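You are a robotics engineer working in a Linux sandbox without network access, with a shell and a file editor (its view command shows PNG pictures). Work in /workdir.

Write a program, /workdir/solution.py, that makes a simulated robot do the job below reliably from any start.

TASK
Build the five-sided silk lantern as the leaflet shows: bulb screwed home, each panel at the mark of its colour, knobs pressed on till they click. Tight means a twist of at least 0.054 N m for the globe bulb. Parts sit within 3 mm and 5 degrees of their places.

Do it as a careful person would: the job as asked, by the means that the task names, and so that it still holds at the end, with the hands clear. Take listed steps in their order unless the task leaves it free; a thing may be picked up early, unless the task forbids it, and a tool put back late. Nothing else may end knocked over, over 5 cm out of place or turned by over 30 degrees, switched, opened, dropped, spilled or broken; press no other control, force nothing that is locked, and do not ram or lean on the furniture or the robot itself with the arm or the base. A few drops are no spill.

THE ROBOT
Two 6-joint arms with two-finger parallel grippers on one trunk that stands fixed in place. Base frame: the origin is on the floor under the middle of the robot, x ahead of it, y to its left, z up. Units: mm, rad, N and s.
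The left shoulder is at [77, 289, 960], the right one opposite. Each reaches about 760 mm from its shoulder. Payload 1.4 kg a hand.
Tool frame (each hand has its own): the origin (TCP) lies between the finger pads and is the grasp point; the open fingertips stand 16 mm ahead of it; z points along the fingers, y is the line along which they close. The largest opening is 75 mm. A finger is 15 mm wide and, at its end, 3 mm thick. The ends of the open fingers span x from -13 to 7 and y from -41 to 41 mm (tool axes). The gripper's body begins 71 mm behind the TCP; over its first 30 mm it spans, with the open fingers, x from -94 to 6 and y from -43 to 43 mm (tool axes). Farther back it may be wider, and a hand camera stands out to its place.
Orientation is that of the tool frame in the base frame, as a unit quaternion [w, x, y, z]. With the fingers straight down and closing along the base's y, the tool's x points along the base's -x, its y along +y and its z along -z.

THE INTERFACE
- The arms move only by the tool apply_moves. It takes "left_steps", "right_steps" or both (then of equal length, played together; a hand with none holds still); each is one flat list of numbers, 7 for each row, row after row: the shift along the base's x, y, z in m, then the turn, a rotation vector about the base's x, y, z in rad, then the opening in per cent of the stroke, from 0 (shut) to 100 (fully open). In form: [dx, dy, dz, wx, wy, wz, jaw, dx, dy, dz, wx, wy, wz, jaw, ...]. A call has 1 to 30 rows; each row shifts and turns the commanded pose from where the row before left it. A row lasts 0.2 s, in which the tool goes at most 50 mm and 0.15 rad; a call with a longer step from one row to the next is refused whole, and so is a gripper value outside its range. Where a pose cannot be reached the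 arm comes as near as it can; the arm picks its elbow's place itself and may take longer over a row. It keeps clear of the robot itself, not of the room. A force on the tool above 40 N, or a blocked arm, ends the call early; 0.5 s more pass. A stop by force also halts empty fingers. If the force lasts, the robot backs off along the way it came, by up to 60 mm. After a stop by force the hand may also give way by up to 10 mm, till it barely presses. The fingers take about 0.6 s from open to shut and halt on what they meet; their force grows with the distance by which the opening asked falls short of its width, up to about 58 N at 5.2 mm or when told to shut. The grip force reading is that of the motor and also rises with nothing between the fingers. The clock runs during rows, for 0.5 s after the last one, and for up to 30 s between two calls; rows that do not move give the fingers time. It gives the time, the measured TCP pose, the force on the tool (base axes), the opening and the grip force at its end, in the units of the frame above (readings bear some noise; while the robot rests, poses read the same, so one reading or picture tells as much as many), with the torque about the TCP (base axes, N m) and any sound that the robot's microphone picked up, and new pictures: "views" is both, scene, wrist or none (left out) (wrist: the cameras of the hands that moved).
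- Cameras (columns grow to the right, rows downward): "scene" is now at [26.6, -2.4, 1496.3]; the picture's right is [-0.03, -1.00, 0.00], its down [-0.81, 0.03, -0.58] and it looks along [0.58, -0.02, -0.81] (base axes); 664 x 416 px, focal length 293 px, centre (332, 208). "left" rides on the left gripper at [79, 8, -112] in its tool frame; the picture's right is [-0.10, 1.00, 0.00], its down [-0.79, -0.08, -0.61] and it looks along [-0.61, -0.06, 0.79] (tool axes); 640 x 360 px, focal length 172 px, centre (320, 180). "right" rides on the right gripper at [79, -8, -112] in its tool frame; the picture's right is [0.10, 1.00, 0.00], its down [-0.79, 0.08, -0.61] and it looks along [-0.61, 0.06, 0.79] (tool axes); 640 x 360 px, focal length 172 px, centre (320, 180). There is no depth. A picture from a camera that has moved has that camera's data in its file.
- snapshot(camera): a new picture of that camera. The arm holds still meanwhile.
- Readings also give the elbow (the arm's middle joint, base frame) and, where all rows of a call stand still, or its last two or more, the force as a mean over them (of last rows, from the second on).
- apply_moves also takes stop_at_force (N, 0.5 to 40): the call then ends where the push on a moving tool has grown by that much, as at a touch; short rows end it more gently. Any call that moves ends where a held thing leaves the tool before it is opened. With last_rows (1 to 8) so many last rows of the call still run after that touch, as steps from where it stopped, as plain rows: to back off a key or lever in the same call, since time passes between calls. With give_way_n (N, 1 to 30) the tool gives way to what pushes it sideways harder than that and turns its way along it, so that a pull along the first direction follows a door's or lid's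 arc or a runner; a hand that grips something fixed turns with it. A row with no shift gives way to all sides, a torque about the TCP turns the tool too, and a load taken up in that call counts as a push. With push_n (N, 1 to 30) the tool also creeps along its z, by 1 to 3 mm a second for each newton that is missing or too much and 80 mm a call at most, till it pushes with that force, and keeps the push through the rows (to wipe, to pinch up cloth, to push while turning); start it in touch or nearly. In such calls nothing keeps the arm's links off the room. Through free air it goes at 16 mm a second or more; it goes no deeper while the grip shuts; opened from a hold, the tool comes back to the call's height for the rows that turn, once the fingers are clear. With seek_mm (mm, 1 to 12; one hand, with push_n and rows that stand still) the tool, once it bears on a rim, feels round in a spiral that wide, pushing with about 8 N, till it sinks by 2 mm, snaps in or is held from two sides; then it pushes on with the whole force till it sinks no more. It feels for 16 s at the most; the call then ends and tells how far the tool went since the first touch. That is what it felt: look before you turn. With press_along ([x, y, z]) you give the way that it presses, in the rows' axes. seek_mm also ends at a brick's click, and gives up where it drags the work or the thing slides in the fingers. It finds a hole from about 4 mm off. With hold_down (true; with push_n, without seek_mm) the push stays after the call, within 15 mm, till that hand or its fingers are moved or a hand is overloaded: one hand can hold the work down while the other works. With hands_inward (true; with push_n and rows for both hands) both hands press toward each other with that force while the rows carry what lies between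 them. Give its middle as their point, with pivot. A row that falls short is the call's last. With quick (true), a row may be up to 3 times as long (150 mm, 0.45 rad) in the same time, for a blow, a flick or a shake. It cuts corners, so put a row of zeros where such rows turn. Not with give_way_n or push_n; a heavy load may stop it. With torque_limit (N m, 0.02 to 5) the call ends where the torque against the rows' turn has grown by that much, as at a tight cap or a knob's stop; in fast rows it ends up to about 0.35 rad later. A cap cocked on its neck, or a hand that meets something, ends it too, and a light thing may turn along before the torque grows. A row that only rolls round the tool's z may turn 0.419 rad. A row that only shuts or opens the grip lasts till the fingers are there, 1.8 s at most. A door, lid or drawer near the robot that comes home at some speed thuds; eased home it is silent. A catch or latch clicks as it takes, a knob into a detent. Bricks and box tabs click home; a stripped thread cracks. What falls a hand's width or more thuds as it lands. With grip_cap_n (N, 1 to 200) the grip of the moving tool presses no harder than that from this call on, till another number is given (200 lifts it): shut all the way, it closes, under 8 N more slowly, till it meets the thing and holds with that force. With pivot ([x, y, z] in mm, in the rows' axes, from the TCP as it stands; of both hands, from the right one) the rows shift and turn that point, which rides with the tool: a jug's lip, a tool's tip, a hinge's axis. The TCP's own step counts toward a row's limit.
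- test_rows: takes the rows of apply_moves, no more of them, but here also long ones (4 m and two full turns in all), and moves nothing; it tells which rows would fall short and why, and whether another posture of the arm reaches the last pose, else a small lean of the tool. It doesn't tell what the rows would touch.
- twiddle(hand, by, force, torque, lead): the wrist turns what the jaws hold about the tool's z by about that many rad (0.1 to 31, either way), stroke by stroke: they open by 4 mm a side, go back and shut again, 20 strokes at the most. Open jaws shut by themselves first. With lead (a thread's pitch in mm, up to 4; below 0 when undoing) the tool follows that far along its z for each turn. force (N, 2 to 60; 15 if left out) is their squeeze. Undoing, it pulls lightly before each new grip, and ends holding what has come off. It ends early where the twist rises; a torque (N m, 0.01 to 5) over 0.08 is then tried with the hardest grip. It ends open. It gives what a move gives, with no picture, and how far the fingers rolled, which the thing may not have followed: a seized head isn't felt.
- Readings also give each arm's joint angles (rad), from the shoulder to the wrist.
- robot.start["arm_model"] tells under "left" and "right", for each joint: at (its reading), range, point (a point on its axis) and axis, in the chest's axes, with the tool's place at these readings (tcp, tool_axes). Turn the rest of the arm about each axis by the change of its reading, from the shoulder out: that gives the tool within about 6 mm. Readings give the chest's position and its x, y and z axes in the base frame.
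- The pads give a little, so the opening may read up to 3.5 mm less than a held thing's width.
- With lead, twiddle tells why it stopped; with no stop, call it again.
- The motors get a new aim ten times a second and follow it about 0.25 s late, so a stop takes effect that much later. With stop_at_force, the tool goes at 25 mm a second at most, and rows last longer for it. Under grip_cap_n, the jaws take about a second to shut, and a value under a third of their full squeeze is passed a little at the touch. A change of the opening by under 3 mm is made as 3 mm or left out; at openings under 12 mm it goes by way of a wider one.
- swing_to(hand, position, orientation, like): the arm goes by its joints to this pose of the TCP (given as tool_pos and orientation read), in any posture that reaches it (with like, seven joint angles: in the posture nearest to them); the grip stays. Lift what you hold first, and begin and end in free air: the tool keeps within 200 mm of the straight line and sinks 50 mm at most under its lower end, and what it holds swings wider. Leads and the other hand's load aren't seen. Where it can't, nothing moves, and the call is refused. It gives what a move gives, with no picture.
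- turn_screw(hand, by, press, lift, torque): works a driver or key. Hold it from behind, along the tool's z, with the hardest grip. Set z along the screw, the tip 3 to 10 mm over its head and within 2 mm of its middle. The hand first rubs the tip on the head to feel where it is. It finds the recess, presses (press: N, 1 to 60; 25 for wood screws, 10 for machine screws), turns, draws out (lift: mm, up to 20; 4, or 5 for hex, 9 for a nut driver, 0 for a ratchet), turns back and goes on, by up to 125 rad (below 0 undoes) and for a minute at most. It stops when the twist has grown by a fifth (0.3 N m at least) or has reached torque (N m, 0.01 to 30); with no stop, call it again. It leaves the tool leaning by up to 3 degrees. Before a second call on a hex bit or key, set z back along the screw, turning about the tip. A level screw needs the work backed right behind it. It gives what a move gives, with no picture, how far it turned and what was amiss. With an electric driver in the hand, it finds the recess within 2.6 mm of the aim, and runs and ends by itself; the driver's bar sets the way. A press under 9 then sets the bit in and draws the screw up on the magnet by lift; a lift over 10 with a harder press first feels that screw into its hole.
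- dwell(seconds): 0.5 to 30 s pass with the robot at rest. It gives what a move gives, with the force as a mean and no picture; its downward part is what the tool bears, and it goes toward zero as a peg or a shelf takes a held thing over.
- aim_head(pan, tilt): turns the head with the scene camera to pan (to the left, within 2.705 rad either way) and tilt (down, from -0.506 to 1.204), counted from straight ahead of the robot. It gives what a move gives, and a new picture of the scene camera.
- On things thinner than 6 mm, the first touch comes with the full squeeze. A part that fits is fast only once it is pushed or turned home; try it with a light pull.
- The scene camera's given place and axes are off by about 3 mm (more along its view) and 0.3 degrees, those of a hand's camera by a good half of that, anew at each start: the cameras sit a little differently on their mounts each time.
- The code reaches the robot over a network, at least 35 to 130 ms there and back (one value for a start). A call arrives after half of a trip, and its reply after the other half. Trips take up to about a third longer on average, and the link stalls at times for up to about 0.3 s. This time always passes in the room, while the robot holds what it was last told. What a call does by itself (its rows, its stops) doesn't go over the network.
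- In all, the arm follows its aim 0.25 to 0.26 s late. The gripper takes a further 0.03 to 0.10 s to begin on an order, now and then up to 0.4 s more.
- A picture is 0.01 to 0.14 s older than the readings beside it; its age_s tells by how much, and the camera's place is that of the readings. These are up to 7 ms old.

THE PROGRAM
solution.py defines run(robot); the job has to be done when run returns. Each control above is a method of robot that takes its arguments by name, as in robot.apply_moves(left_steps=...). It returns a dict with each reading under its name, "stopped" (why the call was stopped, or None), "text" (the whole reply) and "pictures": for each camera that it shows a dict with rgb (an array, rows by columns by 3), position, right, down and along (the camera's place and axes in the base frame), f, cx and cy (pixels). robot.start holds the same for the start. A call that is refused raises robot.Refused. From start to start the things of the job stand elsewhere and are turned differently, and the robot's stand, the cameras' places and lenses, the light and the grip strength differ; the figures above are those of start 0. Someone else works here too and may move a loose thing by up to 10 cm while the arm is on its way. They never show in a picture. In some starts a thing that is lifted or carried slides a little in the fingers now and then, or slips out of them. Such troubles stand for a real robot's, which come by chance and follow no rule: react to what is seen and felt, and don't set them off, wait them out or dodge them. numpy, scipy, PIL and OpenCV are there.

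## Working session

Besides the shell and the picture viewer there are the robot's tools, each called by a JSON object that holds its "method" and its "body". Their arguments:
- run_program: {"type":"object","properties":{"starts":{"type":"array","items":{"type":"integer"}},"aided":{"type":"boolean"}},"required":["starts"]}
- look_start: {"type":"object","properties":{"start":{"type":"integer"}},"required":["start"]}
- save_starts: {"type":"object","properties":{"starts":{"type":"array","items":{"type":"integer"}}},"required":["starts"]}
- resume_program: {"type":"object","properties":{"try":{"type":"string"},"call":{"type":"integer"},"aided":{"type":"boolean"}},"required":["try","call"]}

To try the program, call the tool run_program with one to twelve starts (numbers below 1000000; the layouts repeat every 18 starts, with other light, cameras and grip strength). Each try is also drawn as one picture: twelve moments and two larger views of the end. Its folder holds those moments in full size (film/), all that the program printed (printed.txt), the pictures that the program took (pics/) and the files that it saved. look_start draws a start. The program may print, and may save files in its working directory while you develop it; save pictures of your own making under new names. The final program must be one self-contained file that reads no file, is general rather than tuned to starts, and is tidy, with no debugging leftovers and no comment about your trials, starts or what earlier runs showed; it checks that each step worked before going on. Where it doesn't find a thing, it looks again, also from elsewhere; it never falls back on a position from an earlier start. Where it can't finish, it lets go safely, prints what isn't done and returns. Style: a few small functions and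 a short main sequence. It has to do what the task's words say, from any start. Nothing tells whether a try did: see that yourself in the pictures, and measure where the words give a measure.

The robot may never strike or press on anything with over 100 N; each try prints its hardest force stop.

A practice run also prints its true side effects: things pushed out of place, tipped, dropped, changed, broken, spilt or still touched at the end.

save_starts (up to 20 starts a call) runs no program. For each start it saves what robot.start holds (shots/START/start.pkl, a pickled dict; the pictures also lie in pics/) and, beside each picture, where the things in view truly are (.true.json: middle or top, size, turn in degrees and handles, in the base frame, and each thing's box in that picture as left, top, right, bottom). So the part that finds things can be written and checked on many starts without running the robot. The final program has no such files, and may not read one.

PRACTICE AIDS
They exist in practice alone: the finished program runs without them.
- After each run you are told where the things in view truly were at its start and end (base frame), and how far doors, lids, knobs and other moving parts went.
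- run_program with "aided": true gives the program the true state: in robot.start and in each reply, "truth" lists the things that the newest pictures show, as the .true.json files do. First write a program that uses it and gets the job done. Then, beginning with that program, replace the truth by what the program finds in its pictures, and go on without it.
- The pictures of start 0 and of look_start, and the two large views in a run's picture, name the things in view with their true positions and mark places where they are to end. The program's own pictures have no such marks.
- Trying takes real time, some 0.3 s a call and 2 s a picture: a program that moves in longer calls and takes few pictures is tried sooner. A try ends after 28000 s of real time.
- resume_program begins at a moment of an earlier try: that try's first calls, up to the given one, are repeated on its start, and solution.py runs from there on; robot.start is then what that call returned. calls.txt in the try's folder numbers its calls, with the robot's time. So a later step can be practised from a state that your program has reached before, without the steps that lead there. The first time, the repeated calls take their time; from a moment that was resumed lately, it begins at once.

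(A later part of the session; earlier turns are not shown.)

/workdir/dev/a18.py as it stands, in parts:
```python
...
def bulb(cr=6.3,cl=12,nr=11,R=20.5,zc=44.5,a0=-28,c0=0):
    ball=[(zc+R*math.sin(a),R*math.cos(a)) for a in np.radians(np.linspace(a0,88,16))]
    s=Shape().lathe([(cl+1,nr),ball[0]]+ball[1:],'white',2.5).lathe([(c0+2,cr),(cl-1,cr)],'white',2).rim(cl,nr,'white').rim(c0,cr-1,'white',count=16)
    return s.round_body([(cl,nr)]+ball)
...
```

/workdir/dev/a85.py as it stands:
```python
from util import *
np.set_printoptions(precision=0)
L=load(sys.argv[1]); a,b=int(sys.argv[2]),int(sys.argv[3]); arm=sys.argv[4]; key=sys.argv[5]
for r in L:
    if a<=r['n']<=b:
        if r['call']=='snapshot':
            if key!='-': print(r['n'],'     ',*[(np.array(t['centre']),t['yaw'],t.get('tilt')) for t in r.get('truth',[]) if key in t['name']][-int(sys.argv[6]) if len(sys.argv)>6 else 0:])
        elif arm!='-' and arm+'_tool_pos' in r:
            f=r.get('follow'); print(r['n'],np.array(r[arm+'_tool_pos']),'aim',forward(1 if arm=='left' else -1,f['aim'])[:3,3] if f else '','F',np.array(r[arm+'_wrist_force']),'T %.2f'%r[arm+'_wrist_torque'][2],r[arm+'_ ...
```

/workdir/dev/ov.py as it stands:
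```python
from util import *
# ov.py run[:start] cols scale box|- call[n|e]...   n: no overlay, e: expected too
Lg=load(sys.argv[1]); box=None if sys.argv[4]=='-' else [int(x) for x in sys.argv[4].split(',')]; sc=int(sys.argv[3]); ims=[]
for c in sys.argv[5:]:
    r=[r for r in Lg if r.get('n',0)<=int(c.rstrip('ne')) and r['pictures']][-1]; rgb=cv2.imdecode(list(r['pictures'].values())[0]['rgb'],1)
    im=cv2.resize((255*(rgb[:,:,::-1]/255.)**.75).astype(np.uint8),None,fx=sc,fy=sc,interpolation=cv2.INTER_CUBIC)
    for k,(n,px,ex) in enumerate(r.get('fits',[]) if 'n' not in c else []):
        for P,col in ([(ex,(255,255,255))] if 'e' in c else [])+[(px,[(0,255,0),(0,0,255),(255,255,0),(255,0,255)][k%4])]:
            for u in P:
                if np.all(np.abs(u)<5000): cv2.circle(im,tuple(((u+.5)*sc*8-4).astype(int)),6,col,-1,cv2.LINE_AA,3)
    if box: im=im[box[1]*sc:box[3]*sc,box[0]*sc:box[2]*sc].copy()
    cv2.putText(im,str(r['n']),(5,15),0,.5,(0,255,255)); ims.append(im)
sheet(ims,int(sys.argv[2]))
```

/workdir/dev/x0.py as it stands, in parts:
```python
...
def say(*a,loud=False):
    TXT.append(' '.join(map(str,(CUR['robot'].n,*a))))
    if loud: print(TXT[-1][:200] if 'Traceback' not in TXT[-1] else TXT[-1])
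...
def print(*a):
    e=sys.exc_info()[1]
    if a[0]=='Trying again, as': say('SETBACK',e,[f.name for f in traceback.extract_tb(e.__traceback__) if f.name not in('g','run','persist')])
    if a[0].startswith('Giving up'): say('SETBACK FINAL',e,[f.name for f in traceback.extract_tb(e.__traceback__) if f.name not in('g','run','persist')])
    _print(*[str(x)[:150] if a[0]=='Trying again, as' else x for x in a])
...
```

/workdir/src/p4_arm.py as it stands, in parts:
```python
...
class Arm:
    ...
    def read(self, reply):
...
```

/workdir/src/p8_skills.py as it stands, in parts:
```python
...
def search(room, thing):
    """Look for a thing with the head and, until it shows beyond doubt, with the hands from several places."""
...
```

```bash
cd /workdir/dev; python a85.py 48:13 52 110 left bulb; cat a60.py; python ov.py 48:13 3 1.5 180,40,460,300 57 65 68 69 105 108
```

```text
52       (array([308., 312., 756.]), 84.0, 70)
53 [316. 263. 806.] aim [317. 264. 806.] F [-1.  0.  1.] T -0.01 54.0
54       (array([308., 312., 756.]), 84.0, 70)
55 [311. 275. 795.] aim [314. 278. 798.] F [ 1. -1.  0.] T 0.00 54.0
56 [313. 275. 794.] aim [317. 278. 797.] F [ 1. -0. -1.] T 0.01 54.0
57       (array([308., 312., 756.]), 84.0, 70)
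58 [313. 295. 772.] aim [310. 304. 763.] F [-0. -8.  8.] T 0.02 54.0
59 [312. 296. 773.] aim [303. 306. 768.] F [ 0. -7.  8.] T 0.00 54.0
60 [312. 295. 773.] aim [305. 305. 767.] F [-1. -5.  6.] T -0.03 54.0
61 [312. 295. 773.] aim [305. 305. 767.] F [-1. -5.  7.] T -0.03 54.0
62 [312. 295. 773.] aim [306. 305. 767.] F [ 0. -6.  8.] T -0.01 54.0
63 [309. 301. 770.] aim  F [0. 0. 1.] T -0.01 39.2
64 [310. 301. 819.] aim [314. 301. 827.] F [-1.  0. -2.] T -0.04 39.2
65       (array([308., 316., 804.]), 82.0, 70)
66 [ 329. -132.  888.] aim [ 332. -136.  887.] F [-1.  0. -0.] T 0.02 39.2
67 [ 330. -132.  888.] aim [242. 267. 887.] F [-1.  1.  0.] T 0.00 39.2
68       (array([ 333., -136.,  864.]), 57.0, 2)
69       (array([ 333., -136.,  864.]), 57.0, 2)
70 [ 330. -132.  888.] aim [231. 458. 990.] F [-1. -1.  0.] T 0.03 39.2
71 [ 327. -132.  895.] aim [ 326. -133.  890.] F [-2.  3. -1.] T 0.00 39.2
72 [ 326. -131.  894.] aim [430. 248. 874.] F [-2.  2.  0.] T -0.02 39.2
73       (array([ 329., -129.,  870.]), 94.0, 21)
74       (array([ 329., -129.,  870.]), 94.0, 21)
75 [ 326. -132.  895.] aim [ 230.  456. 1001.] F [-1.  3. -1.] T -0.02 39.2
76 [ 329. -126.  895.] aim [ 329. -125.  891.] F [-2.  3. -0.] T 0.00 39.2
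77 [ 328. -126.  896.] aim [243. 268. 873.] F [-2.  2. -0.] T 0.05 39.2
78       (array([ 328., -126.,  872.]), 53.0, 16)
79       (array([ 328., -126.,  872.]), 53.0, 16)
80 [ 329. -126.  896.] aim [233. 455. 990.] F [-3.  2. -1.] T 0.03 39.2
81 [ 333. -116.  885.] aim [ 334. -119.  897.] F [ 1. -2.  0.] T 0.02 39.2
82 [ 333. -116.  886.] aim [220. 251. 888.] F [ 2. -2.  1.] T 0.05 39.2
83       (array([ 331., -120.,  862.]), 26.0, 5)
84       (array([ 331., -120.,  862.]), 26.0, 5)
85 [ 332. -118.  885.] aim [ 334. -122.  894.] F [ 0. -1. -0.] T 0.00 39.2
86 [ 330. -120.  885.] aim [ 333. -123.  894.] F [ 1. -1. -0.] T 0.03 39.2
87 [ 333. -118.  871.] aim [ 335. -116.  858.] F [ 0. -0.  0.] T -0.01 39.2
88       (array([ 331., -122.,  849.]), 25.0, 5)
89       (array([ 332., -122.,  849.]), 25.0, 5)
90 [ 336. -123.  874.] aim [ 335. -124.  864.] F [-2.  1.  1.] T 0.00 39.2
91 [ 336. -125.  874.] aim [ 336. -125.  865.] F [-0.  1.  0.] T 0.03 39.2
92 [ 338. -125.  873.] aim [ 337. -125.  865.] F [-0. -0.  1.] T -0.04 39.2
93 [ 338. -125.  873.] aim [ 336. -123.  865.] F [2. 1. 1.] T 0.04 39.2
94 [ 336. -127.  874.] aim [ 332. -126.  865.] F [-1.  1.  0.] T 0.02 39.2
95 [ 336. -126.  872.] aim [ 333. -128.  865.] F [-2.  2. -0.] T 0.04 39.2
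96 [ 336. -127.  872.] aim [ 332. -128.  866.] F [-1.  0.  1.] T -0.01 39.2
97 [ 335. -125.  862.] aim  F [-0. -0.  1.] T 0.00 39.2
98 [ 334. -125.  860.] aim  F [-2.  2. -0.] T 0.01 39.2
99 [ 334. -124.  856.] aim  F [ 0.  0. -0.] T -0.01 39.2
100 [ 334. -123.  854.] aim  F [-1.  1.  1.] T 0.04 39.2
101 [ 333. -122.  855.] aim [ 332. -123.  859.] F [ 2. -2.  2.] T -0.01 39.2
102 [ 332. -122.  854.] aim [ 328. -115.  847.] F [ 2. -2.  3.] T -0.04 39.2
103 [ 332. -123.  855.] aim [ 332. -123.  861.] F [ 1. -1. -0.] T -0.03 39.2
104       (array([ 332., -126.,  832.]), 27.0, 1)
105       (array([ 332., -126.,  832.]), 27.0, 1)
106 [ 331. -122.  854.] aim  F [ 3. -2.  0.] T -0.01 54.2
107 [343. -88. 894.] aim [344. -88. 909.] F [ 1.  0. -1.] T 0.01 54.2
108       (array([ 333., -126.,  832.]), 27.0, 0)
109 [225. 472. 994.] aim [219. 470. 995.] F [1. 2. 3.] T 0.02 54.2
110 [225. 471. 994.] aim [338. 146. 894.] F [ 1. -1.  1.] T 0.04 54.2
from util import *
# a60.py run:start key : held-part estimate vs truth, relative to the base
L=load(sys.argv[1]); key=sys.argv[2]
for r in L:
    R=r.get('refit',[]); b=[c for c in R if 'see base' in c['tag']]; h=[c for c in R if 'held' in c['tag'] and key in c['tag']]
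    if not(b and h): continue
    T=r.get('truth') or []; tb=[t for t in T if 'base' in t['name']]; tp=[t for t in T if key in t['name']]
    if not(tb and tp): print(r['n'],'no truth',[t['name'] for t in T]); continue
    B=truth_base(tb[0]); est=inv(b[0]['pose'])@h[0]['pose']
    tp=min(tp,key=lambda t:np.linalg.norm(np.array(t['centre'])-h[0]['pose'][:3,3]))
    c=place(inv(B),np.array(tp['centre'])); cz=float(sys.argv[3])
    e=place(est,cz*UP)-c; cam=inv(b[0]['pose'])@h[0]['cam']
    print(r['n'],'err base',e,'in cam',cam[:3,:3].T@e,'tilt est %.1f true %s'%(math.degrees(math.acos(min(est[2,2],1))),tp.get('tilt')),tp['centre'],tp.get('size'))Traceback (most recent call last):
  File "/workdir/dev/ov.py", line 3, in <module>
    Lg=load(sys.argv[1]); box=None if sys.argv[4]=='-' else [int(x) for x in sys.argv[4].split(',')]; sc=int(sys.argv[3]); ims=[]
                                                                                                         ~~~^^^^^^^^^^^^^
ValueError: invalid literal for int() with base 10: '1.5'
```

View /workdir/tmp/a.png

```text
The path /workdir/tmp/a.png does not exist. Please provide a valid path.
```

```bash
cd /workdir/dev; python ov.py 48:13 3 2 210,90,430,260 57 65 68 108 111 111n
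```

```text
(no output)
```

View /workdir/tmp/a.png

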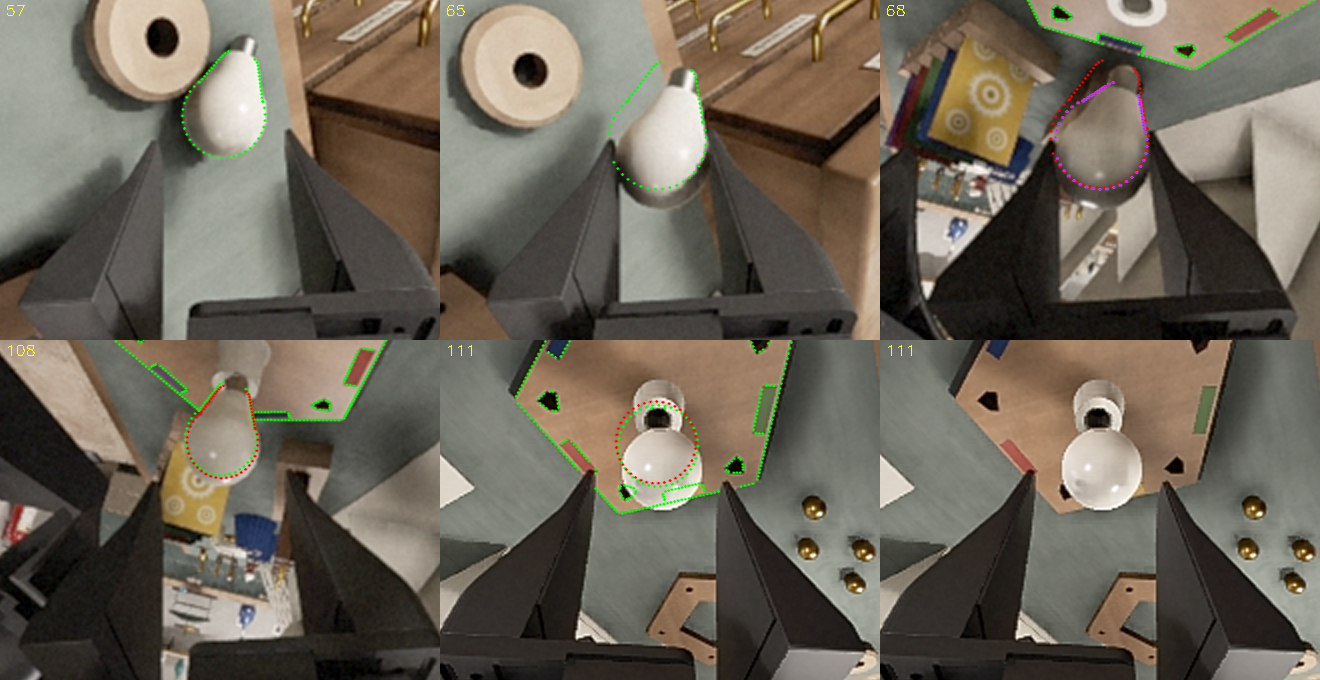

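```bash
cd /workdir/dev; sed -n '/TAKE bulb/,/TAKE post/p' ../runs/048_start26/say.txt | cut -c1-150 | grep -v "glide\|bear\|spot" | head -90
```

```text
89 TAKE bulb right cost 1.8 lean 44 80 [318.6 297.9 745.6]
92     r see bulb 29/0.52 [1.5 4.4 11.5 1.1 -0.6 0.6] 
94     r see bulb 34/0.68 [-1.2 -3.1 0.2 -0.1 0.5 -2.3] 
100   gripped 40.3 [0.9 0.0 2.7 0.0 0.1 -0.0] F [-0.4 -2.3 1.6]
102     r held bulb 21/0.44 [-0.7 -0.4 0.0 0.1 -0.1 -0.3] 
104   witness at [19.1 212.1 119.0] lean 20
105     r see base 91/0.56 [-11.6 -2.3 -3.4 0.2 2.8 0.2] 
105     r held bulb 14/0.31 [2.3 0.5 -1.3 -0.1 1.8 -1.2] BAD
105     r held bulb 18/0.34 [1.5 -1.8 0.7 0.2 -2.9 -4.2] BAD
106     l see base 304/0.88 [1.8 0.5 -1.0 0.2 -0.1 -0.9] 
106     l held bulb 304/0.88 [-0.1 -1.7 1.3 0.7 -0.6 0.2] 
109     r see base 93/0.41 [-2.0 -0.7 -1.1 0.0 0.1 0.3] 
109     r held bulb 12/0.27 [2.0 1.0 -0.4 -0.2 1.0 -0.3] BAD
109     r held bulb 10/0.24 [-14.8 4.0 2.8 -1.4 -7.6 5.2] BAD
110     l see base 278/0.83 [1.9 0.6 0.7 -0.1 -0.1 0.3] 
110     l held bulb 278/0.83 [-1.6 -0.9 1.0 -0.2 0.2 -0.2] 
110    aimed [0.8 -0.9 12.5 -0.2 0.1 -0.7] F [0.2 0.1 1.6] o 40.3
115    settle [1.3 -3.6 15.2 -1.1 -0.5 -0.1] F [-0.9 1.4 0.5] o 40.3
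116    dip [-0.3 0.9 6.9 0.5 0.1 -0.1] F [-0.8 0.5 2.3] o 40.3
117    dip [0.8 0.9 6.4 -0.1 -0.5 0.5] F [-0.4 0.1 4.9] o 40.3
119    dip [1.5 -1.5 11.7 -0.6 -0.9 0.3] F [0.7 -0.9 -1.8] o 40.3
121     r see base 82/0.37 [-0.5 -0.3 0.6 0.0 -0.0 0.1] 
121     r held bulb 15/0.32 [3.8 0.2 -1.1 -0.0 2.3 -0.9] BAD
121     r held bulb 14/0.30 [2.7 -0.7 -1.3 0.4 3.6 -2.8] BAD
122     l see base 282/0.84 [0.1 -0.1 0.1 -0.0 -0.0 0.1] 
122     l held bulb 282/0.84 [-0.1 -0.1 -0.1 -0.0 0.0 -0.0] 
122    aimed [0.6 -1.6 15.9 -0.5 -0.2 -0.2] F [-0.7 -0.8 -2.8] o 40.3
123    settle [1.2 -4.7 18.1 -2.0 -0.5 -0.2] F [-0.2 -0.5 -1.2] o 40.3
124    dip [-0.1 0.5 7.6 -0.5 -0.2 0.2] F [-1.1 -0.1 3.2] o 40.3
125    dip [0.5 0.3 7.4 -0.9 -0.5 0.5] F [1.1 0.5 5.0] o 40.3
127    dip [1.2 -1.0 10.9 -1.3 -0.9 0.6] F [0.7 -0.4 -2.0] o 40.3
130     r see base 80/0.48 [1.3 -0.3 1.1 0.0 -0.2 0.0] 
130     r held bulb 16/0.35 [4.5 0.4 -1.1 -0.0 3.0 -1.1] BAD
130     r held bulb 18/0.41 [4.0 -0.1 -1.3 0.2 3.8 -2.3] 
131     l see base 298/0.86 [-0.3 -0.3 0.0 0.0 -0.0 -0.0] 
131     l held bulb 298/0.86 [0.1 0.1 -0.3 0.0 -0.0 -0.0] 
131    aimed [-2.0 1.6 32.7 -2.0 3.4 1.9] F [-0.1 0.2 -1.6] o 40.3
133    settle [-2.7 0.1 36.7 1.2 3.1 0.2] F [0.2 0.2 -1.9] o 40.3
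135     r see base 116/0.53 [-1.1 0.9 -3.3 -0.1 -0.2 -0.1] 
135     r held bulb 18/0.38 [0.2 -0.5 -0.5 0.1 0.5 -0.5] BAD
136     l see base 281/0.85 [-0.1 -0.1 0.0 -0.0 -0.0 0.0] 
136     l held bulb 281/0.85 [0.0 0.0 -0.1 -0.0 0.0 -0.0] 
136    aimed [-2.7 0.3 13.2 0.9 1.3 -0.3] F [-0.4 0.2 1.0] o 40.3
141    settle [-0.6 -3.4 15.1 -1.3 0.5 -0.2] F [-0.1 0.4 0.5] o 40.3
142    dip [-1.7 0.4 7.7 -0.1 0.8 -0.1] F [-0.0 0.1 3.3] o 40.3
143    dip [-1.2 0.5 7.5 -0.8 0.5 0.3] F [-0.2 -0.2 5.2] o 40.3
145    dip [1.1 -1.6 11.7 -1.3 0.2 0.4] F [-0.8 -0.1 -2.1] o 40.3
147     r see base 114/0.53 [2.4 0.4 0.2 -0.2 -0.8 0.1] 
147     r held bulb 22/0.47 [0.0 -0.7 -1.0 0.2 0.7 -0.7] 
148     l see base 281/0.85 [-0.3 -0.3 0.0 -0.0 -0.0 -0.0] 
148     l held bulb 281/0.85 [0.1 0.1 -0.4 0.0 -0.0 -0.0] 
148    aimed [-1.7 2.3 14.2 0.6 0.9 0.3] F [0.9 -1.1 -1.2] o 40.3
155    settle [0.9 -7.5 23.1 -3.8 -0.3 -0.3] F [0.8 -0.0 -0.6] o 40.3
157    dip [-1.2 -0.3 8.3 -1.5 0.4 0.0] F [-0.6 0.3 4.8] o 40.3
158    dip [-0.5 -0.4 8.1 -2.1 -0.1 0.2] F [-0.2 0.5 4.9] o 40.3
161    dip [0.9 -1.3 12.3 -2.5 -0.2 0.5] F [0.8 -0.7 -1.1] o 40.3
163     r see base 99/0.56 [1.2 0.3 0.1 -0.1 -0.2 -0.1] 
163     r held bulb 20/0.44 [0.1 0.1 -0.3 -0.0 0.1 0.1] 
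164     l see base 283/0.84 [0.1 0.2 0.0 -0.0 -0.0 0.0] 
164     l held bulb 283/0.84 [-0.0 0.0 0.2 -0.0 0.0 -0.0] 
164    aimed [-0.2 0.0 16.2 -0.5 -0.0 0.4] F [0.5 0.3 -1.3] o 40.3
165    settle [4.5 -5.3 19.4 -2.7 -0.4 -0.1] F [-0.3 0.8 -0.3] o 40.3
166    dip [2.8 -0.4 8.7 -1.4 0.1 0.2] F [0.5 -0.0 4.1] o 40.3
167    dip [3.3 -0.4 8.7 -1.9 -0.2 0.4] F [-0.7 -0.4 5.0] o 40.3
169    dip [3.6 -1.8 11.0 -2.4 -0.5 0.3] F [-0.1 -0.5 -2.9] o 40.3
172     r see base 69/0.48 [-1.3 1.1 0.3 0.1 0.3 0.0] 
172     r held bulb 29/0.64 [0.5 -0.2 -0.8 0.0 0.6 -0.2] 
173     l see base 300/0.85 [-0.3 -0.1 -0.0 0.0 0.0 0.1] 
173     l held bulb 300/0.85 [0.2 0.2 -0.2 -0.0 0.0 0.0] 
173    aimed [-1.3 -1.3 36.5 -0.6 0.3 0.3] F [0.8 -0.9 -1.8] o 40.3
173    settle [-1.3 -1.3 36.5 -0.6 0.3 0.3] F [0.8 -0.9 -1.8] o 40.3
175     r see base 78/0.61 [0.2 -0.3 -1.0 -0.0 -0.1 -0.0] 
175     r held bulb 19/0.42 [-0.3 0.2 0.2 -0.1 -0.2 0.2] 
176     l see base 281/0.85 [0.1 -0.1 0.0 -0.0 -0.0 0.0] 
176     l held bulb 281/0.85 [-0.0 -0.1 -0.0 0.0 0.0 -0.0] 
176    aimed [-0.4 1.5 11.7 1.4 -0.0 -0.2] F [-1.1 -0.3 0.8] o 40.3
178    settle [2.0 0.2 12.1 -0.2 -0.1 0.1] F [-0.3 0.3 0.5] o 40.3
179    dip [1.8 0.9 9.1 -0.4 -0.1 0.4] F [0.4 0.0 4.7] o 40.3
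180    dip [2.5 0.8 9.1 -0.8 -0.6 0.4] F [-0.7 -0.6 7.4] o 40.3
183    dip [2.3 0.2 11.4 -0.9 -0.9 0.4] F [0.6 -0.1 -1.5] o 40.3
185     r see base 109/0.54 [1.1 0.1 0.6 -0.1 -0.3 -0.0] 
185     r held bulb 21/0.48 [-0.0 0.1 0.5 -0.0 -0.3 0.2] 
186     l see base 281/0.84 [-0.2 -0.2 0.0 -0.0 -0.0 0.0] 
186     l held bulb 281/0.84 [0.0 0.0 -0.3 -0.0 0.0 -0.0] 
186    aimed [0.8 1.2 15.4 0.0 -0.3 -0.2] F [0.8 -0.1 -0.6] o 40.3
193    settle [1.1 -6.6 19.9 -3.7 -1.0 -0.2] F [-0.3 -0.3 -1.3] o 40.3
194    dip [-0.8 -1.0 8.3 -1.7 -0.3 -0.2] F [0.5 -0.2 3.6] o 40.3
195    dip [-0.3 -0.9 8.1 -2.4 -0.7 0.1] F [-0.5 1.4 4.1] o 40.3
197    dip [0.9 -2.4 11.7 -2.8 -0.9 0.2] F [-0.4 0.1 -1.5] o 40.3
199     r see base 104/0.56 [0.5 -0.4 -0.3 -0.0 0.2 -0.2] 
```

```bash
cd /workdir/dev; awk '$1>=505 && $1<=525 || $1>=690' ../runs/048_start29/say.txt | cut -c1-130 | grep -v "glide\|bear\|settle\|dip\|aimed\|held\|see ring" | head -60; python a85.py 48:29 690 930 - knob 3 | uniq -f1 | cut -c1-200 | head -20
```

```text
511   gripped 34.0 [-0.3 0.0 1.2 0.0 0.0 -0.0] F [0.3 1.4 3.3]
516 TAKE ring left cost 0.7 lean 30 30 [504.9 97.6 740.1]
692   table felt dz -2.4 F [0.2 1.1 -0.3]
693     r see knob 20/0.62 [0.3 2.6 1.9 0.3 -0.2 0.1] 
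697   gripped 17.6 [-0.1 0.0 2.5 0.0 0.0 0.0] F [0.3 0.1 -0.1]
704 TAKE knob right cost 0.8 lean 10 10 [347.5 79.2 740.1]
706     r see knob 0/0.00 [0.0 0.0 0.0 0.0 0.0 0.0] BAD
706 SETBACK the knob is not where it was ['set_knob', 'build_in', 'bring', 'take', 'close_in', 'approach', 'sight']
710   spot knob [329.1 168.1 740.1] 0.65
710 TAKE knob right cost 1.2 lean 20 20 [329.1 168.1 740.1]
712     r see knob 29/0.67 [2.9 -1.9 0.2 -0.0 -0.0 -0.3] 
715     r see knob 27/0.62 [-1.6 -0.5 0.4 -0.0 -0.0 0.1] 
727   table felt dz 1.3 F [0.9 1.6 -0.3]
728     r see knob 17/0.65 [-0.4 0.3 1.7 0.1 -0.0 0.0] 
730 SETBACK the fingers missed the knob ['set_knob', 'build_in', 'bring', 'take']
732 TAKE knob right cost 1.2 lean 20 20 [328.0 167.7 740.1]
734     r see knob 17/0.40 [1.3 0.4 -0.9 0.0 -0.1 -0.0] BAD
734 SETBACK the knob is not where it was ['set_knob', 'build_in', 'bring', 'take', 'close_in', 'approach', 'sight']
738   spot knob [329.3 168.2 740.1] 0.49
738 TAKE knob right cost 1.3 lean 20 20 [329.3 168.2 740.1]
740     r see knob 25/0.56 [0.4 -1.1 0.2 -0.1 0.1 -0.1] 
743     r see knob 32/0.76 [-1.8 0.2 -0.0 -0.1 0.0 -0.0] 
751   table felt dz 1.8 F [0.7 1.1 -0.5]
752     r see knob 14/0.51 [-0.3 0.1 2.0 0.0 -0.1 0.0] 
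754 SETBACK the fingers missed the knob ['set_knob', 'build_in', 'bring', 'take']
756 TAKE knob right cost 1.5 lean 20 20 [328.2 168.4 740.1]
758     r see knob 34/0.76 [0.3 3.5 -0.1 0.4 -0.1 -0.1] 
760     r see knob 27/0.62 [-0.0 -0.5 -0.1 0.1 0.0 -0.0] 
772   table felt dz 1.7 F [0.9 0.9 -0.7]
773     r see knob 19/0.73 [-0.6 -0.9 0.4 0.0 0.0 0.0] 
778   gripped 19.8 [-1.1 0.0 -1.1 0.0 -0.1 0.0] F [1.2 1.9 -0.2]
918 SETBACK the knob does not go in ['set_knob', 'build_in', 'bring', 'put', 'enter']
920 SETBACK no grasp takes the knob to its place ['set_knob', 'build_in', 'bring', 'next_move']
920 SETBACK FINAL no grasp takes the knob to its place []
930 CHECKPOINT s20
930 STOOD DOWN
693       (array([367.,  10., 750.]), 1.0, 0) (array([406., -67., 905.]), 107.0, 0) (array([347.,  77., 750.]), 73.0, 0)
699       (array([367.,  10., 750.]), 1.0, 0) (array([406., -67., 905.]), 107.0, 0) (array([348.,  79., 789.]), 75.0, 1)
706       (array([367.,  10., 750.]), 1.0, 0) (array([406., -67., 905.]), 107.0, 0) (array([330., 169., 749.]), 94.0, 81)
712       (array([406., -67., 905.]), 107.0, 0) (array([330., 169., 749.]), 94.0, 81) (array([ 362., -198.,  905.]), -165.0, 0)
734       (array([406., -67., 905.]), 107.0, 0) (array([330., 170., 749.]), 94.0, 81) (array([ 362., -198.,  905.]), -165.0, 0)
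758       (array([406., -67., 905.]), 107.0, 0) (array([331., 169., 749.]), 94.0, 81) (array([ 362., -198.,  905.]), -165.0, 0)
780       (array([406., -67., 905.]), 107.0, 0) (array([330., 169., 787.]), 95.0, 80) (array([ 362., -198.,  905.]), -165.0, 0)
782       (array([367.,  10., 750.]), 1.0, 0) (array([406., -67., 905.]), 107.0, 0) (array([ 478., -125.,  942.]), 126.0, 80)
785       (array([367.,  10., 750.]), 1.0, 0) (array([406., -67., 905.]), 107.0, 0) (array([ 471., -118.,  913.]), 127.0, 79)
800       (array([367.,  10., 750.]), 1.0, 0) (array([406., -67., 905.]), 107.0, 0) (array([ 472., -119.,  913.]), 127.0, 79)
815       (array([367.,  10., 750.]), 1.0, 0) (array([406., -67., 905.]), 107.0, 0) (array([ 475., -120.,  942.]), 128.0, 80)
817       (array([367.,  10., 750.]), 1.0, 0) (array([406., -67., 905.]), 107.0, 0) (array([ 473., -119.,  914.]), 128.0, 80)
826       (array([367.,  10., 750.]), 1.0, 0) (array([406., -67., 905.]), 107.0, 0) (array([ 474., -119.,  913.]), 128.0, 80)
837       (array([367.,  10., 750.]), 1.0, 0) (array([406., -67., 905.]), 107.0, 0) (array([ 476., -119.,  914.]), 128.0, 80)
853       (array([367.,  10., 750.]), 1.0, 0) (array([406., -67., 905.]), 107.0, 0) (array([ 474., -118.,  941.]), 128.0, 80)
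855       (array([367.,  10., 750.]), 1.0, 0) (array([406., -67., 905.]), 107.0, 0) (array([ 475., -119.,  921.]), 128.0, 80)
865       (array([367.,  10., 750.]), 1.0, 0) (array([406., -67., 905.]), 107.0, 0) (array([ 474., -122.,  914.]), 128.0, 80)
878       (array([367.,  10., 750.]), 1.0, 0) (array([406., -67., 905.]), 107.0, 0) (array([ 474., -118.,  918.]), 129.0, 80)
890       (array([367.,  10., 750.]), 1.0, 0) (array([406., -67., 905.]), 107.0, 0) (array([ 476., -121.,  940.]), 129.0, 80)
893       (array([367.,  10., 750.]), 1.0, 0) (array([406., -67., 905.]), 107.0, 0) (array([ 474., -120.,  915.]), 128.0, 80)
```

```bash
cd /workdir/dev; cat > a94.py <<'E'
import glob,re
for f in sorted(glob.glob('/workdir/runs/04[0-9]_start*/say.txt')):
    T=open(f).read(); m=re.search(r'TAKE bulb.*?(screw|STOOD|$)',T,re.S)
    if not m: continue
    S=m.group(0); print(f.split('/')[3],[x for x in re.findall(r'(?:TAKE|HOLDING) bulb (\w)\w+ cost (\S+) lean (\d+) (\d+)',S)],'dips',S.count(' dip '),'stirs',S.count('STIR'),re.findall(r'SETBACK (.{0,28})',S)[:3],re.findall(r'gripped \S+ (\[.*?\])',S)[:1])
E
python a94.py | tr -d "'" | cut -c1-220; python a60.py 48:26 bulb 32.5 | cut -c1-130 | head -12
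```

```text
040_start0 [(l, 0.8, 33, 50)] dips 86 stirs 3 ["the post does not go in [se", the knob is not where it was, the left arm was stopped: st] [[0.5 0.0 6.9 -0.0 -0.1 -0.0]]
040_start10 [(l, 0.7, 31, 40)] dips 48 stirs 0 ["no way for the right arm [s", the left arm was stopped: st, the ring is not where it was] [[-1.9 0.0 -1.5 -0.0 -0.2 0.0]]
040_start2 [(l, 0.9, 51, 20)] dips 40 stirs 0 [the knob is not where it was] [[0.9 -0.0 2.5 -0.0 -0.4 0.0]]
040_start6 [(l, 0.6, 21, 50)] dips 64 stirs 1 [the knob is not where it was, the knob is nowhere to be se] [[0.0 -0.0 -1.7 0.0 0.2 -0.0]]
040_start7 [(l, 0.6, 42, 30)] dips 58 stirs 0 [the knob is not where it was, the knob is not where it was, the knob is not where it was] [[1.0 0.0 1.9 -0.0 -0.1 -0.0]]
040_start9 [(l, 0.8, 33, 50), (r, 0.2, 0, 0)] dips 45 stirs 0 ["the bulb is not home [set_b"] [[0.3 0.0 6.0 0.0 -0.5 -0.0]]
042_start1 [(l, 0.6, 30, 40), (l, 0.8, 33, 40), (l, 1.2, 33, 40), (l, 1.3, 46, 30), (l, 1.6, 31, 40), (l, 1.7, 33, 40), (l, 1.8, 17, 60)] dips 0 stirs 0 [the fingers missed the bulb , the fingers missed the bulb , the le
042_start11 [(l, 0.6, 31, 40)] dips 2 stirs 0 [] [[1.1 -0.0 -2.1 -0.0 0.1 0.0]]
042_start12 [(l, 0.8, 33, 50)] dips 2 stirs 0 [] [[0.2 0.0 0.5 0.0 -0.1 0.0]]
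042_start4 [(l, 1.6, 30, 80)] dips 2 stirs 3 [the bulb has turned in the f, no grasp takes the bulb to i, no grasp takes the bulb to i] [[-1.1 0.0 2.4 -0.0 -0.3 0.0]]
042_start5 [(l, 0.4, 19, 19), (l, 0.9, 0, 70), (l, 1.2, 1, 70)] dips 2 stirs 0 [the bulb is not where it was] [[0.6 0.0 7.4 -0.0 0.1 0.0]]
042_start8 [(l, 1.1, 0, 70)] dips 14 stirs 0 [] [[-0.5 0.0 -1.1 0.0 0.0 0.0]]
045_start0 [(l, 0.8, 33, 50)] dips 2 stirs 0 [] [[-0.6 -0.0 6.6 0.0 -0.2 -0.0]]
045_start1 [(l, 0.7, 24, 50)] dips 2 stirs 0 [] [[-2.0 -0.0 3.3 -0.0 -0.4 0.0]]
045_start13 [(l, 0.8, 39, 40)] dips 2 stirs 0 [the bulb has turned in the f, the bulb has turned in the f] [[-1.8 -0.0 8.0 0.0 -0.5 0.0]]
045_start14 [(l, 0.7, 24, 50)] dips 2 stirs 0 [] [[-0.1 0.0 -0.8 0.0 -0.0 0.0]]
045_start15 [(l, 0.7, 10, 60)] dips 2 stirs 0 [] [[-0.2 0.0 -0.8 0.0 0.1 0.0]]
045_start16 [(l, 0.6, 30, 40)] dips 2 stirs 0 [] [[0.3 0.0 0.6 0.0 0.1 0.0]]
045_start17 [(l, 1.3, 17, 80)] dips 2 stirs 0 [] [[1.0 0.0 0.1 0.0 0.3 0.0]]
045_start4 [(l, 1.3, 17, 80)] dips 2 stirs 0 [] [[0.5 -0.0 -0.3 0.0 0.1 -0.0]]
048_start1 [(l, 0.7, 24, 50)] dips 2 stirs 0 [] [[-1.6 -0.0 2.7 0.0 -0.2 -0.0]]
048_start13 [(l, 0.8, 39, 40), (l, 0.2, 42, 25), (l, 0.4, 25, 38), (l, 0.5, 25, 29), (l, 0.8, 28, 42), (r, 0.6, 0, 0), (r, 2.0, 39, 40)] dips 2 stirs 0 [the bulb has turned in the f, the bulb has turned in the f, the bul
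048_start17 [(l, 1.3, 17, 80)] dips 2 stirs 0 [] [[0.1 0.0 1.3 0.0 -0.2 0.0]]
048_start20 [(l, 0.7, 42, 30)] dips 2 stirs 0 [] [[0.1 -0.0 3.7 -0.0 -0.3 0.0]]
048_start26 [(r, 1.8, 44, 80), (l, 1.3, 41, 30), (r, 3.0, 33, 50), (l, 4.6, 33, 50)] dips 31 stirs 0 [the right arm was stopped: o, the bulb is not where it was, the bulb is not where it was] [[0.9 0.0 2.7 0.0 0.1 -0.0]]
048_start29 [(l, 0.6, 30, 40)] dips 2 stirs 0 [] [[-0.7 0.0 1.6 -0.0 0.1 0.0]]
048_start30 [(l, 0.9, 33, 50)] dips 2 stirs 0 [] [[-0.2 0.0 -0.4 0.0 -0.0 -0.0]]
048_start4 [(l, 1.5, 30, 80), (l, 1.2, 1, 79)] dips 2 stirs 0 [the base is not where it was] [[-1.1 0.0 3.3 0.0 -0.6 -0.0]]
105 err base [ 4.48 12.36  0.09] in cam [-6.21 -3.06 11.18] tilt est 4.6 true 2 [354.0, -131.0, 859.0] [41.0, 41.0, 65.0]
106 err base [  3.88   6.15 -86.5 ] in cam [ -3.11 -68.49  53.24] tilt est 0.0 true 2 [354.0, -131.0, 859.0] [41.0, 41.0, 65.0]
109 err base [ 2.61 10.97 -1.56] in cam [-4.67 -4.32  9.45] tilt est 1.0 true 3 [353.0, -134.0, 838.0] [41.0, 41.0, 65.0]
110 err base [  2.98   9.18 -65.5 ] in cam [ -0.35 -49.87  43.54] tilt est 0.0 true 3 [353.0, -134.0, 838.0] [41.0, 41.0, 65.0]
121 err base [ 2.36 10.67 -3.7 ] in cam [-5.39 -6.01  8.24] tilt est 2.2 true 3 [352.0, -135.0, 840.0] [41.0, 41.0, 65.0]
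122 err base [  3.8    9.75 -67.5 ] in cam [ -0.67 -51.13  45.29] tilt est 0.0 true 3 [352.0, -134.0, 840.0] [41.0, 41.0, 65.0]
130 err base [ 0.57  9.58 -4.79] in cam [-4.04 -7.19  6.85] tilt est 2.7 true 3 [351.0, -135.0, 860.0] [41.0, 41.0, 65.0]
131 err base [  4.04  11.14 -87.5 ] in cam [ -0.82 -67.23  57.24] tilt est 0.0 true 3 [351.0, -135.0, 860.0] [41.0, 41.0, 65.0]
135 err base [4.02 8.72 1.41] in cam [-4.02 -0.58  8.82] tilt est 1.6 true 7 [353.0, -136.0, 839.0] [41.0, 41.0, 65.0]
136 err base [  1.83  10.82 -66.5 ] in cam [  1.6  -50.4   44.72] tilt est 0.0 true 7 [353.0, -136.0, 839.0] [41.0, 41.0, 65.0]
147 err base [3.31 7.72 0.09] in cam [-3.91 -1.56  7.26] tilt est 1.6 true 7 [350.0, -134.0, 838.0] [41.0, 41.0, 65.0]
148 err base [  5.43  10.9  -65.5 ] in cam [ -1.44 -48.46  45.69] tilt est 0.0 true 7 [350.0, -134.0, 838.0] [41.0, 41.0, 65.0]
```

```bash
cd /workdir/dev; python ov.py 48:26 3 2 210,90,430,260 92 102 105 109 109n 110; sed -n '/TAKE bulb/,/TAKE post/p' ../runs/048_start26/say.txt | cut -c1-150 | awk '$1>235' | grep -v "glide\|bear\|settle\|dip" | head -60
```

```text
239     r see base 12/0.61 [-0.2 -0.0 -0.4 -0.0 0.0 0.0] 
239     r held bulb 19/0.42 [0.7 -0.9 0.7 0.2 -0.2 -0.2] 
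240     l see base 273/0.85 [-0.1 -0.1 0.0 -0.0 -0.0 0.0] 
240     l held bulb 30/0.71 [-45.3 24.2 -4.7 -87.8 55.3 -10.9] 
240    aimed [-0.3 -4.0 -0.1 -0.4 -1.7 -0.7] F [-2.3 -0.7 6.1] o 40.1
241   [apply_moves]  right hand out of reach, approached as far as the arm can: row 1 (row 1: joint 4 at its end (1 is at the shoulder); short by 0.0 
241 SETBACK the right arm was stopped: out of reach ['set_bulb', 'build_in', 'let_go', 'grip', 'play']
248   spot bulb [264.1 126.0 791.3] 0.17
248     r see bulb 7/0.17 [-2.1 -10.6 -0.3 -0.3 0.2 -0.0] BAD
248 SETBACK the bulb is not where it was ['set_bulb', 'build_in', 'bring', 'size_up', 'sight']
250   spot bulb [530.5 -325.9 745.7] 0.24
251   spot bulb [535.0 -328.3 745.7] 0.13
253   spot bulb [537.8 140.5 745.5] 0.19
255   spot bulb [281.1 -219.5 745.7] 0.47
258   spot bulb [547.7 -150.3 745.9] 0.18
258     r see bulb 8/0.14 [-2.9 -2.0 -0.6 -0.1 0.2 8.6] BAD
258 SETBACK the bulb is not where it was ['set_bulb', 'build_in', 'bring', 'size_up', 'sight']
260   spot bulb [533.9 -324.4 745.7] 0.13
261   spot bulb [524.3 -334.1 745.7] 0.15
263   spot bulb [502.4 -178.3 745.7] 0.26
265   spot bulb [503.8 -275.9 745.7] 0.01
267   spot bulb [560.0 323.4 745.4] 0.25
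270   spot bulb [524.1 -328.5 745.7] 0.30
272   spot bulb [492.1 -99.2 745.6] 0.16
274   spot bulb [545.8 -275.2 745.7] 0.46
276   spot bulb [316.7 16.7 745.9] 0.03
276     r see bulb 0/0.00 [0.0 0.0 0.0 0.0 0.0 0.0] BAD
276 SETBACK the bulb is not where it was ['set_bulb', 'build_in', 'bring', 'size_up', 'sight']
278   spot bulb [532.7 -323.4 745.7] 0.12
279   spot bulb [533.2 -324.0 745.7] 0.15
281   spot bulb [502.0 -180.4 745.7] 0.25
283   spot bulb [483.3 184.2 745.5] 0.31
285   spot bulb [353.5 9.0 745.7] 0.19
288   spot bulb [233.1 155.4 745.7] 0.19
290   spot bulb [507.7 -148.3 745.7] 0.24
292   spot bulb [536.5 -165.2 745.7] 0.40
294   spot bulb [212.2 -128.2 746.0] 0.32
294     r see bulb 10/0.56 [-0.9 1.8 1.4 0.0 0.1 -2.5] 
294   size_up [-324.4 37.7 0.3 0.0 0.0 157.4]
294 TAKE bulb left cost 1.3 lean 41 30 [212.1 -127.5 746.0]
297     l see bulb 5/0.12 [-3.4 -1.5 1.7 -0.1 0.0 0.3] BAD
297 SETBACK the bulb is not where it was ['set_bulb', 'build_in', 'bring', 'take', 'close_in', 'approach', 'sight']
301   spot bulb [533.2 -324.0 745.7] 0.17
302   spot bulb [533.5 -324.0 745.7] 0.17
304   spot bulb [565.3 -142.5 745.7] 0.23
306   spot bulb [281.8 -219.3 745.7] 0.46
309   spot bulb [466.0 -156.1 745.9] 0.28
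309     r see bulb 19/0.76 [0.4 3.0 1.1 0.1 -0.2 -5.7] 
309   size_up [184.2 64.1 0.2 -0.0 -0.0 -127.4]
309 SETBACK no grasp takes the bulb to its place ['set_bulb', 'build_in', 'bring', 'next_move']
311   spot bulb [531.1 -329.5 745.7] 0.18
312   spot bulb [533.4 -324.3 745.7] 0.14
314   spot bulb [481.6 196.2 745.5] 0.09
316   spot bulb [209.0 311.3 745.6] 0.09
319   spot bulb [554.4 320.3 745.4] 0.21
322   spot bulb [514.9 -140.9 745.7] 0.41
324   spot bulb [212.1 -89.2 745.9] 0.45
324     r see bulb 11/0.61 [-0.2 0.2 0.5 -0.0 0.0 0.1] 
324   size_up [-302.9 51.8 0.3 -0.0 -0.0 48.1]
324 TAKE bulb right cost 3.0 lean 33 50 [212.0 -89.1 745.9]
```

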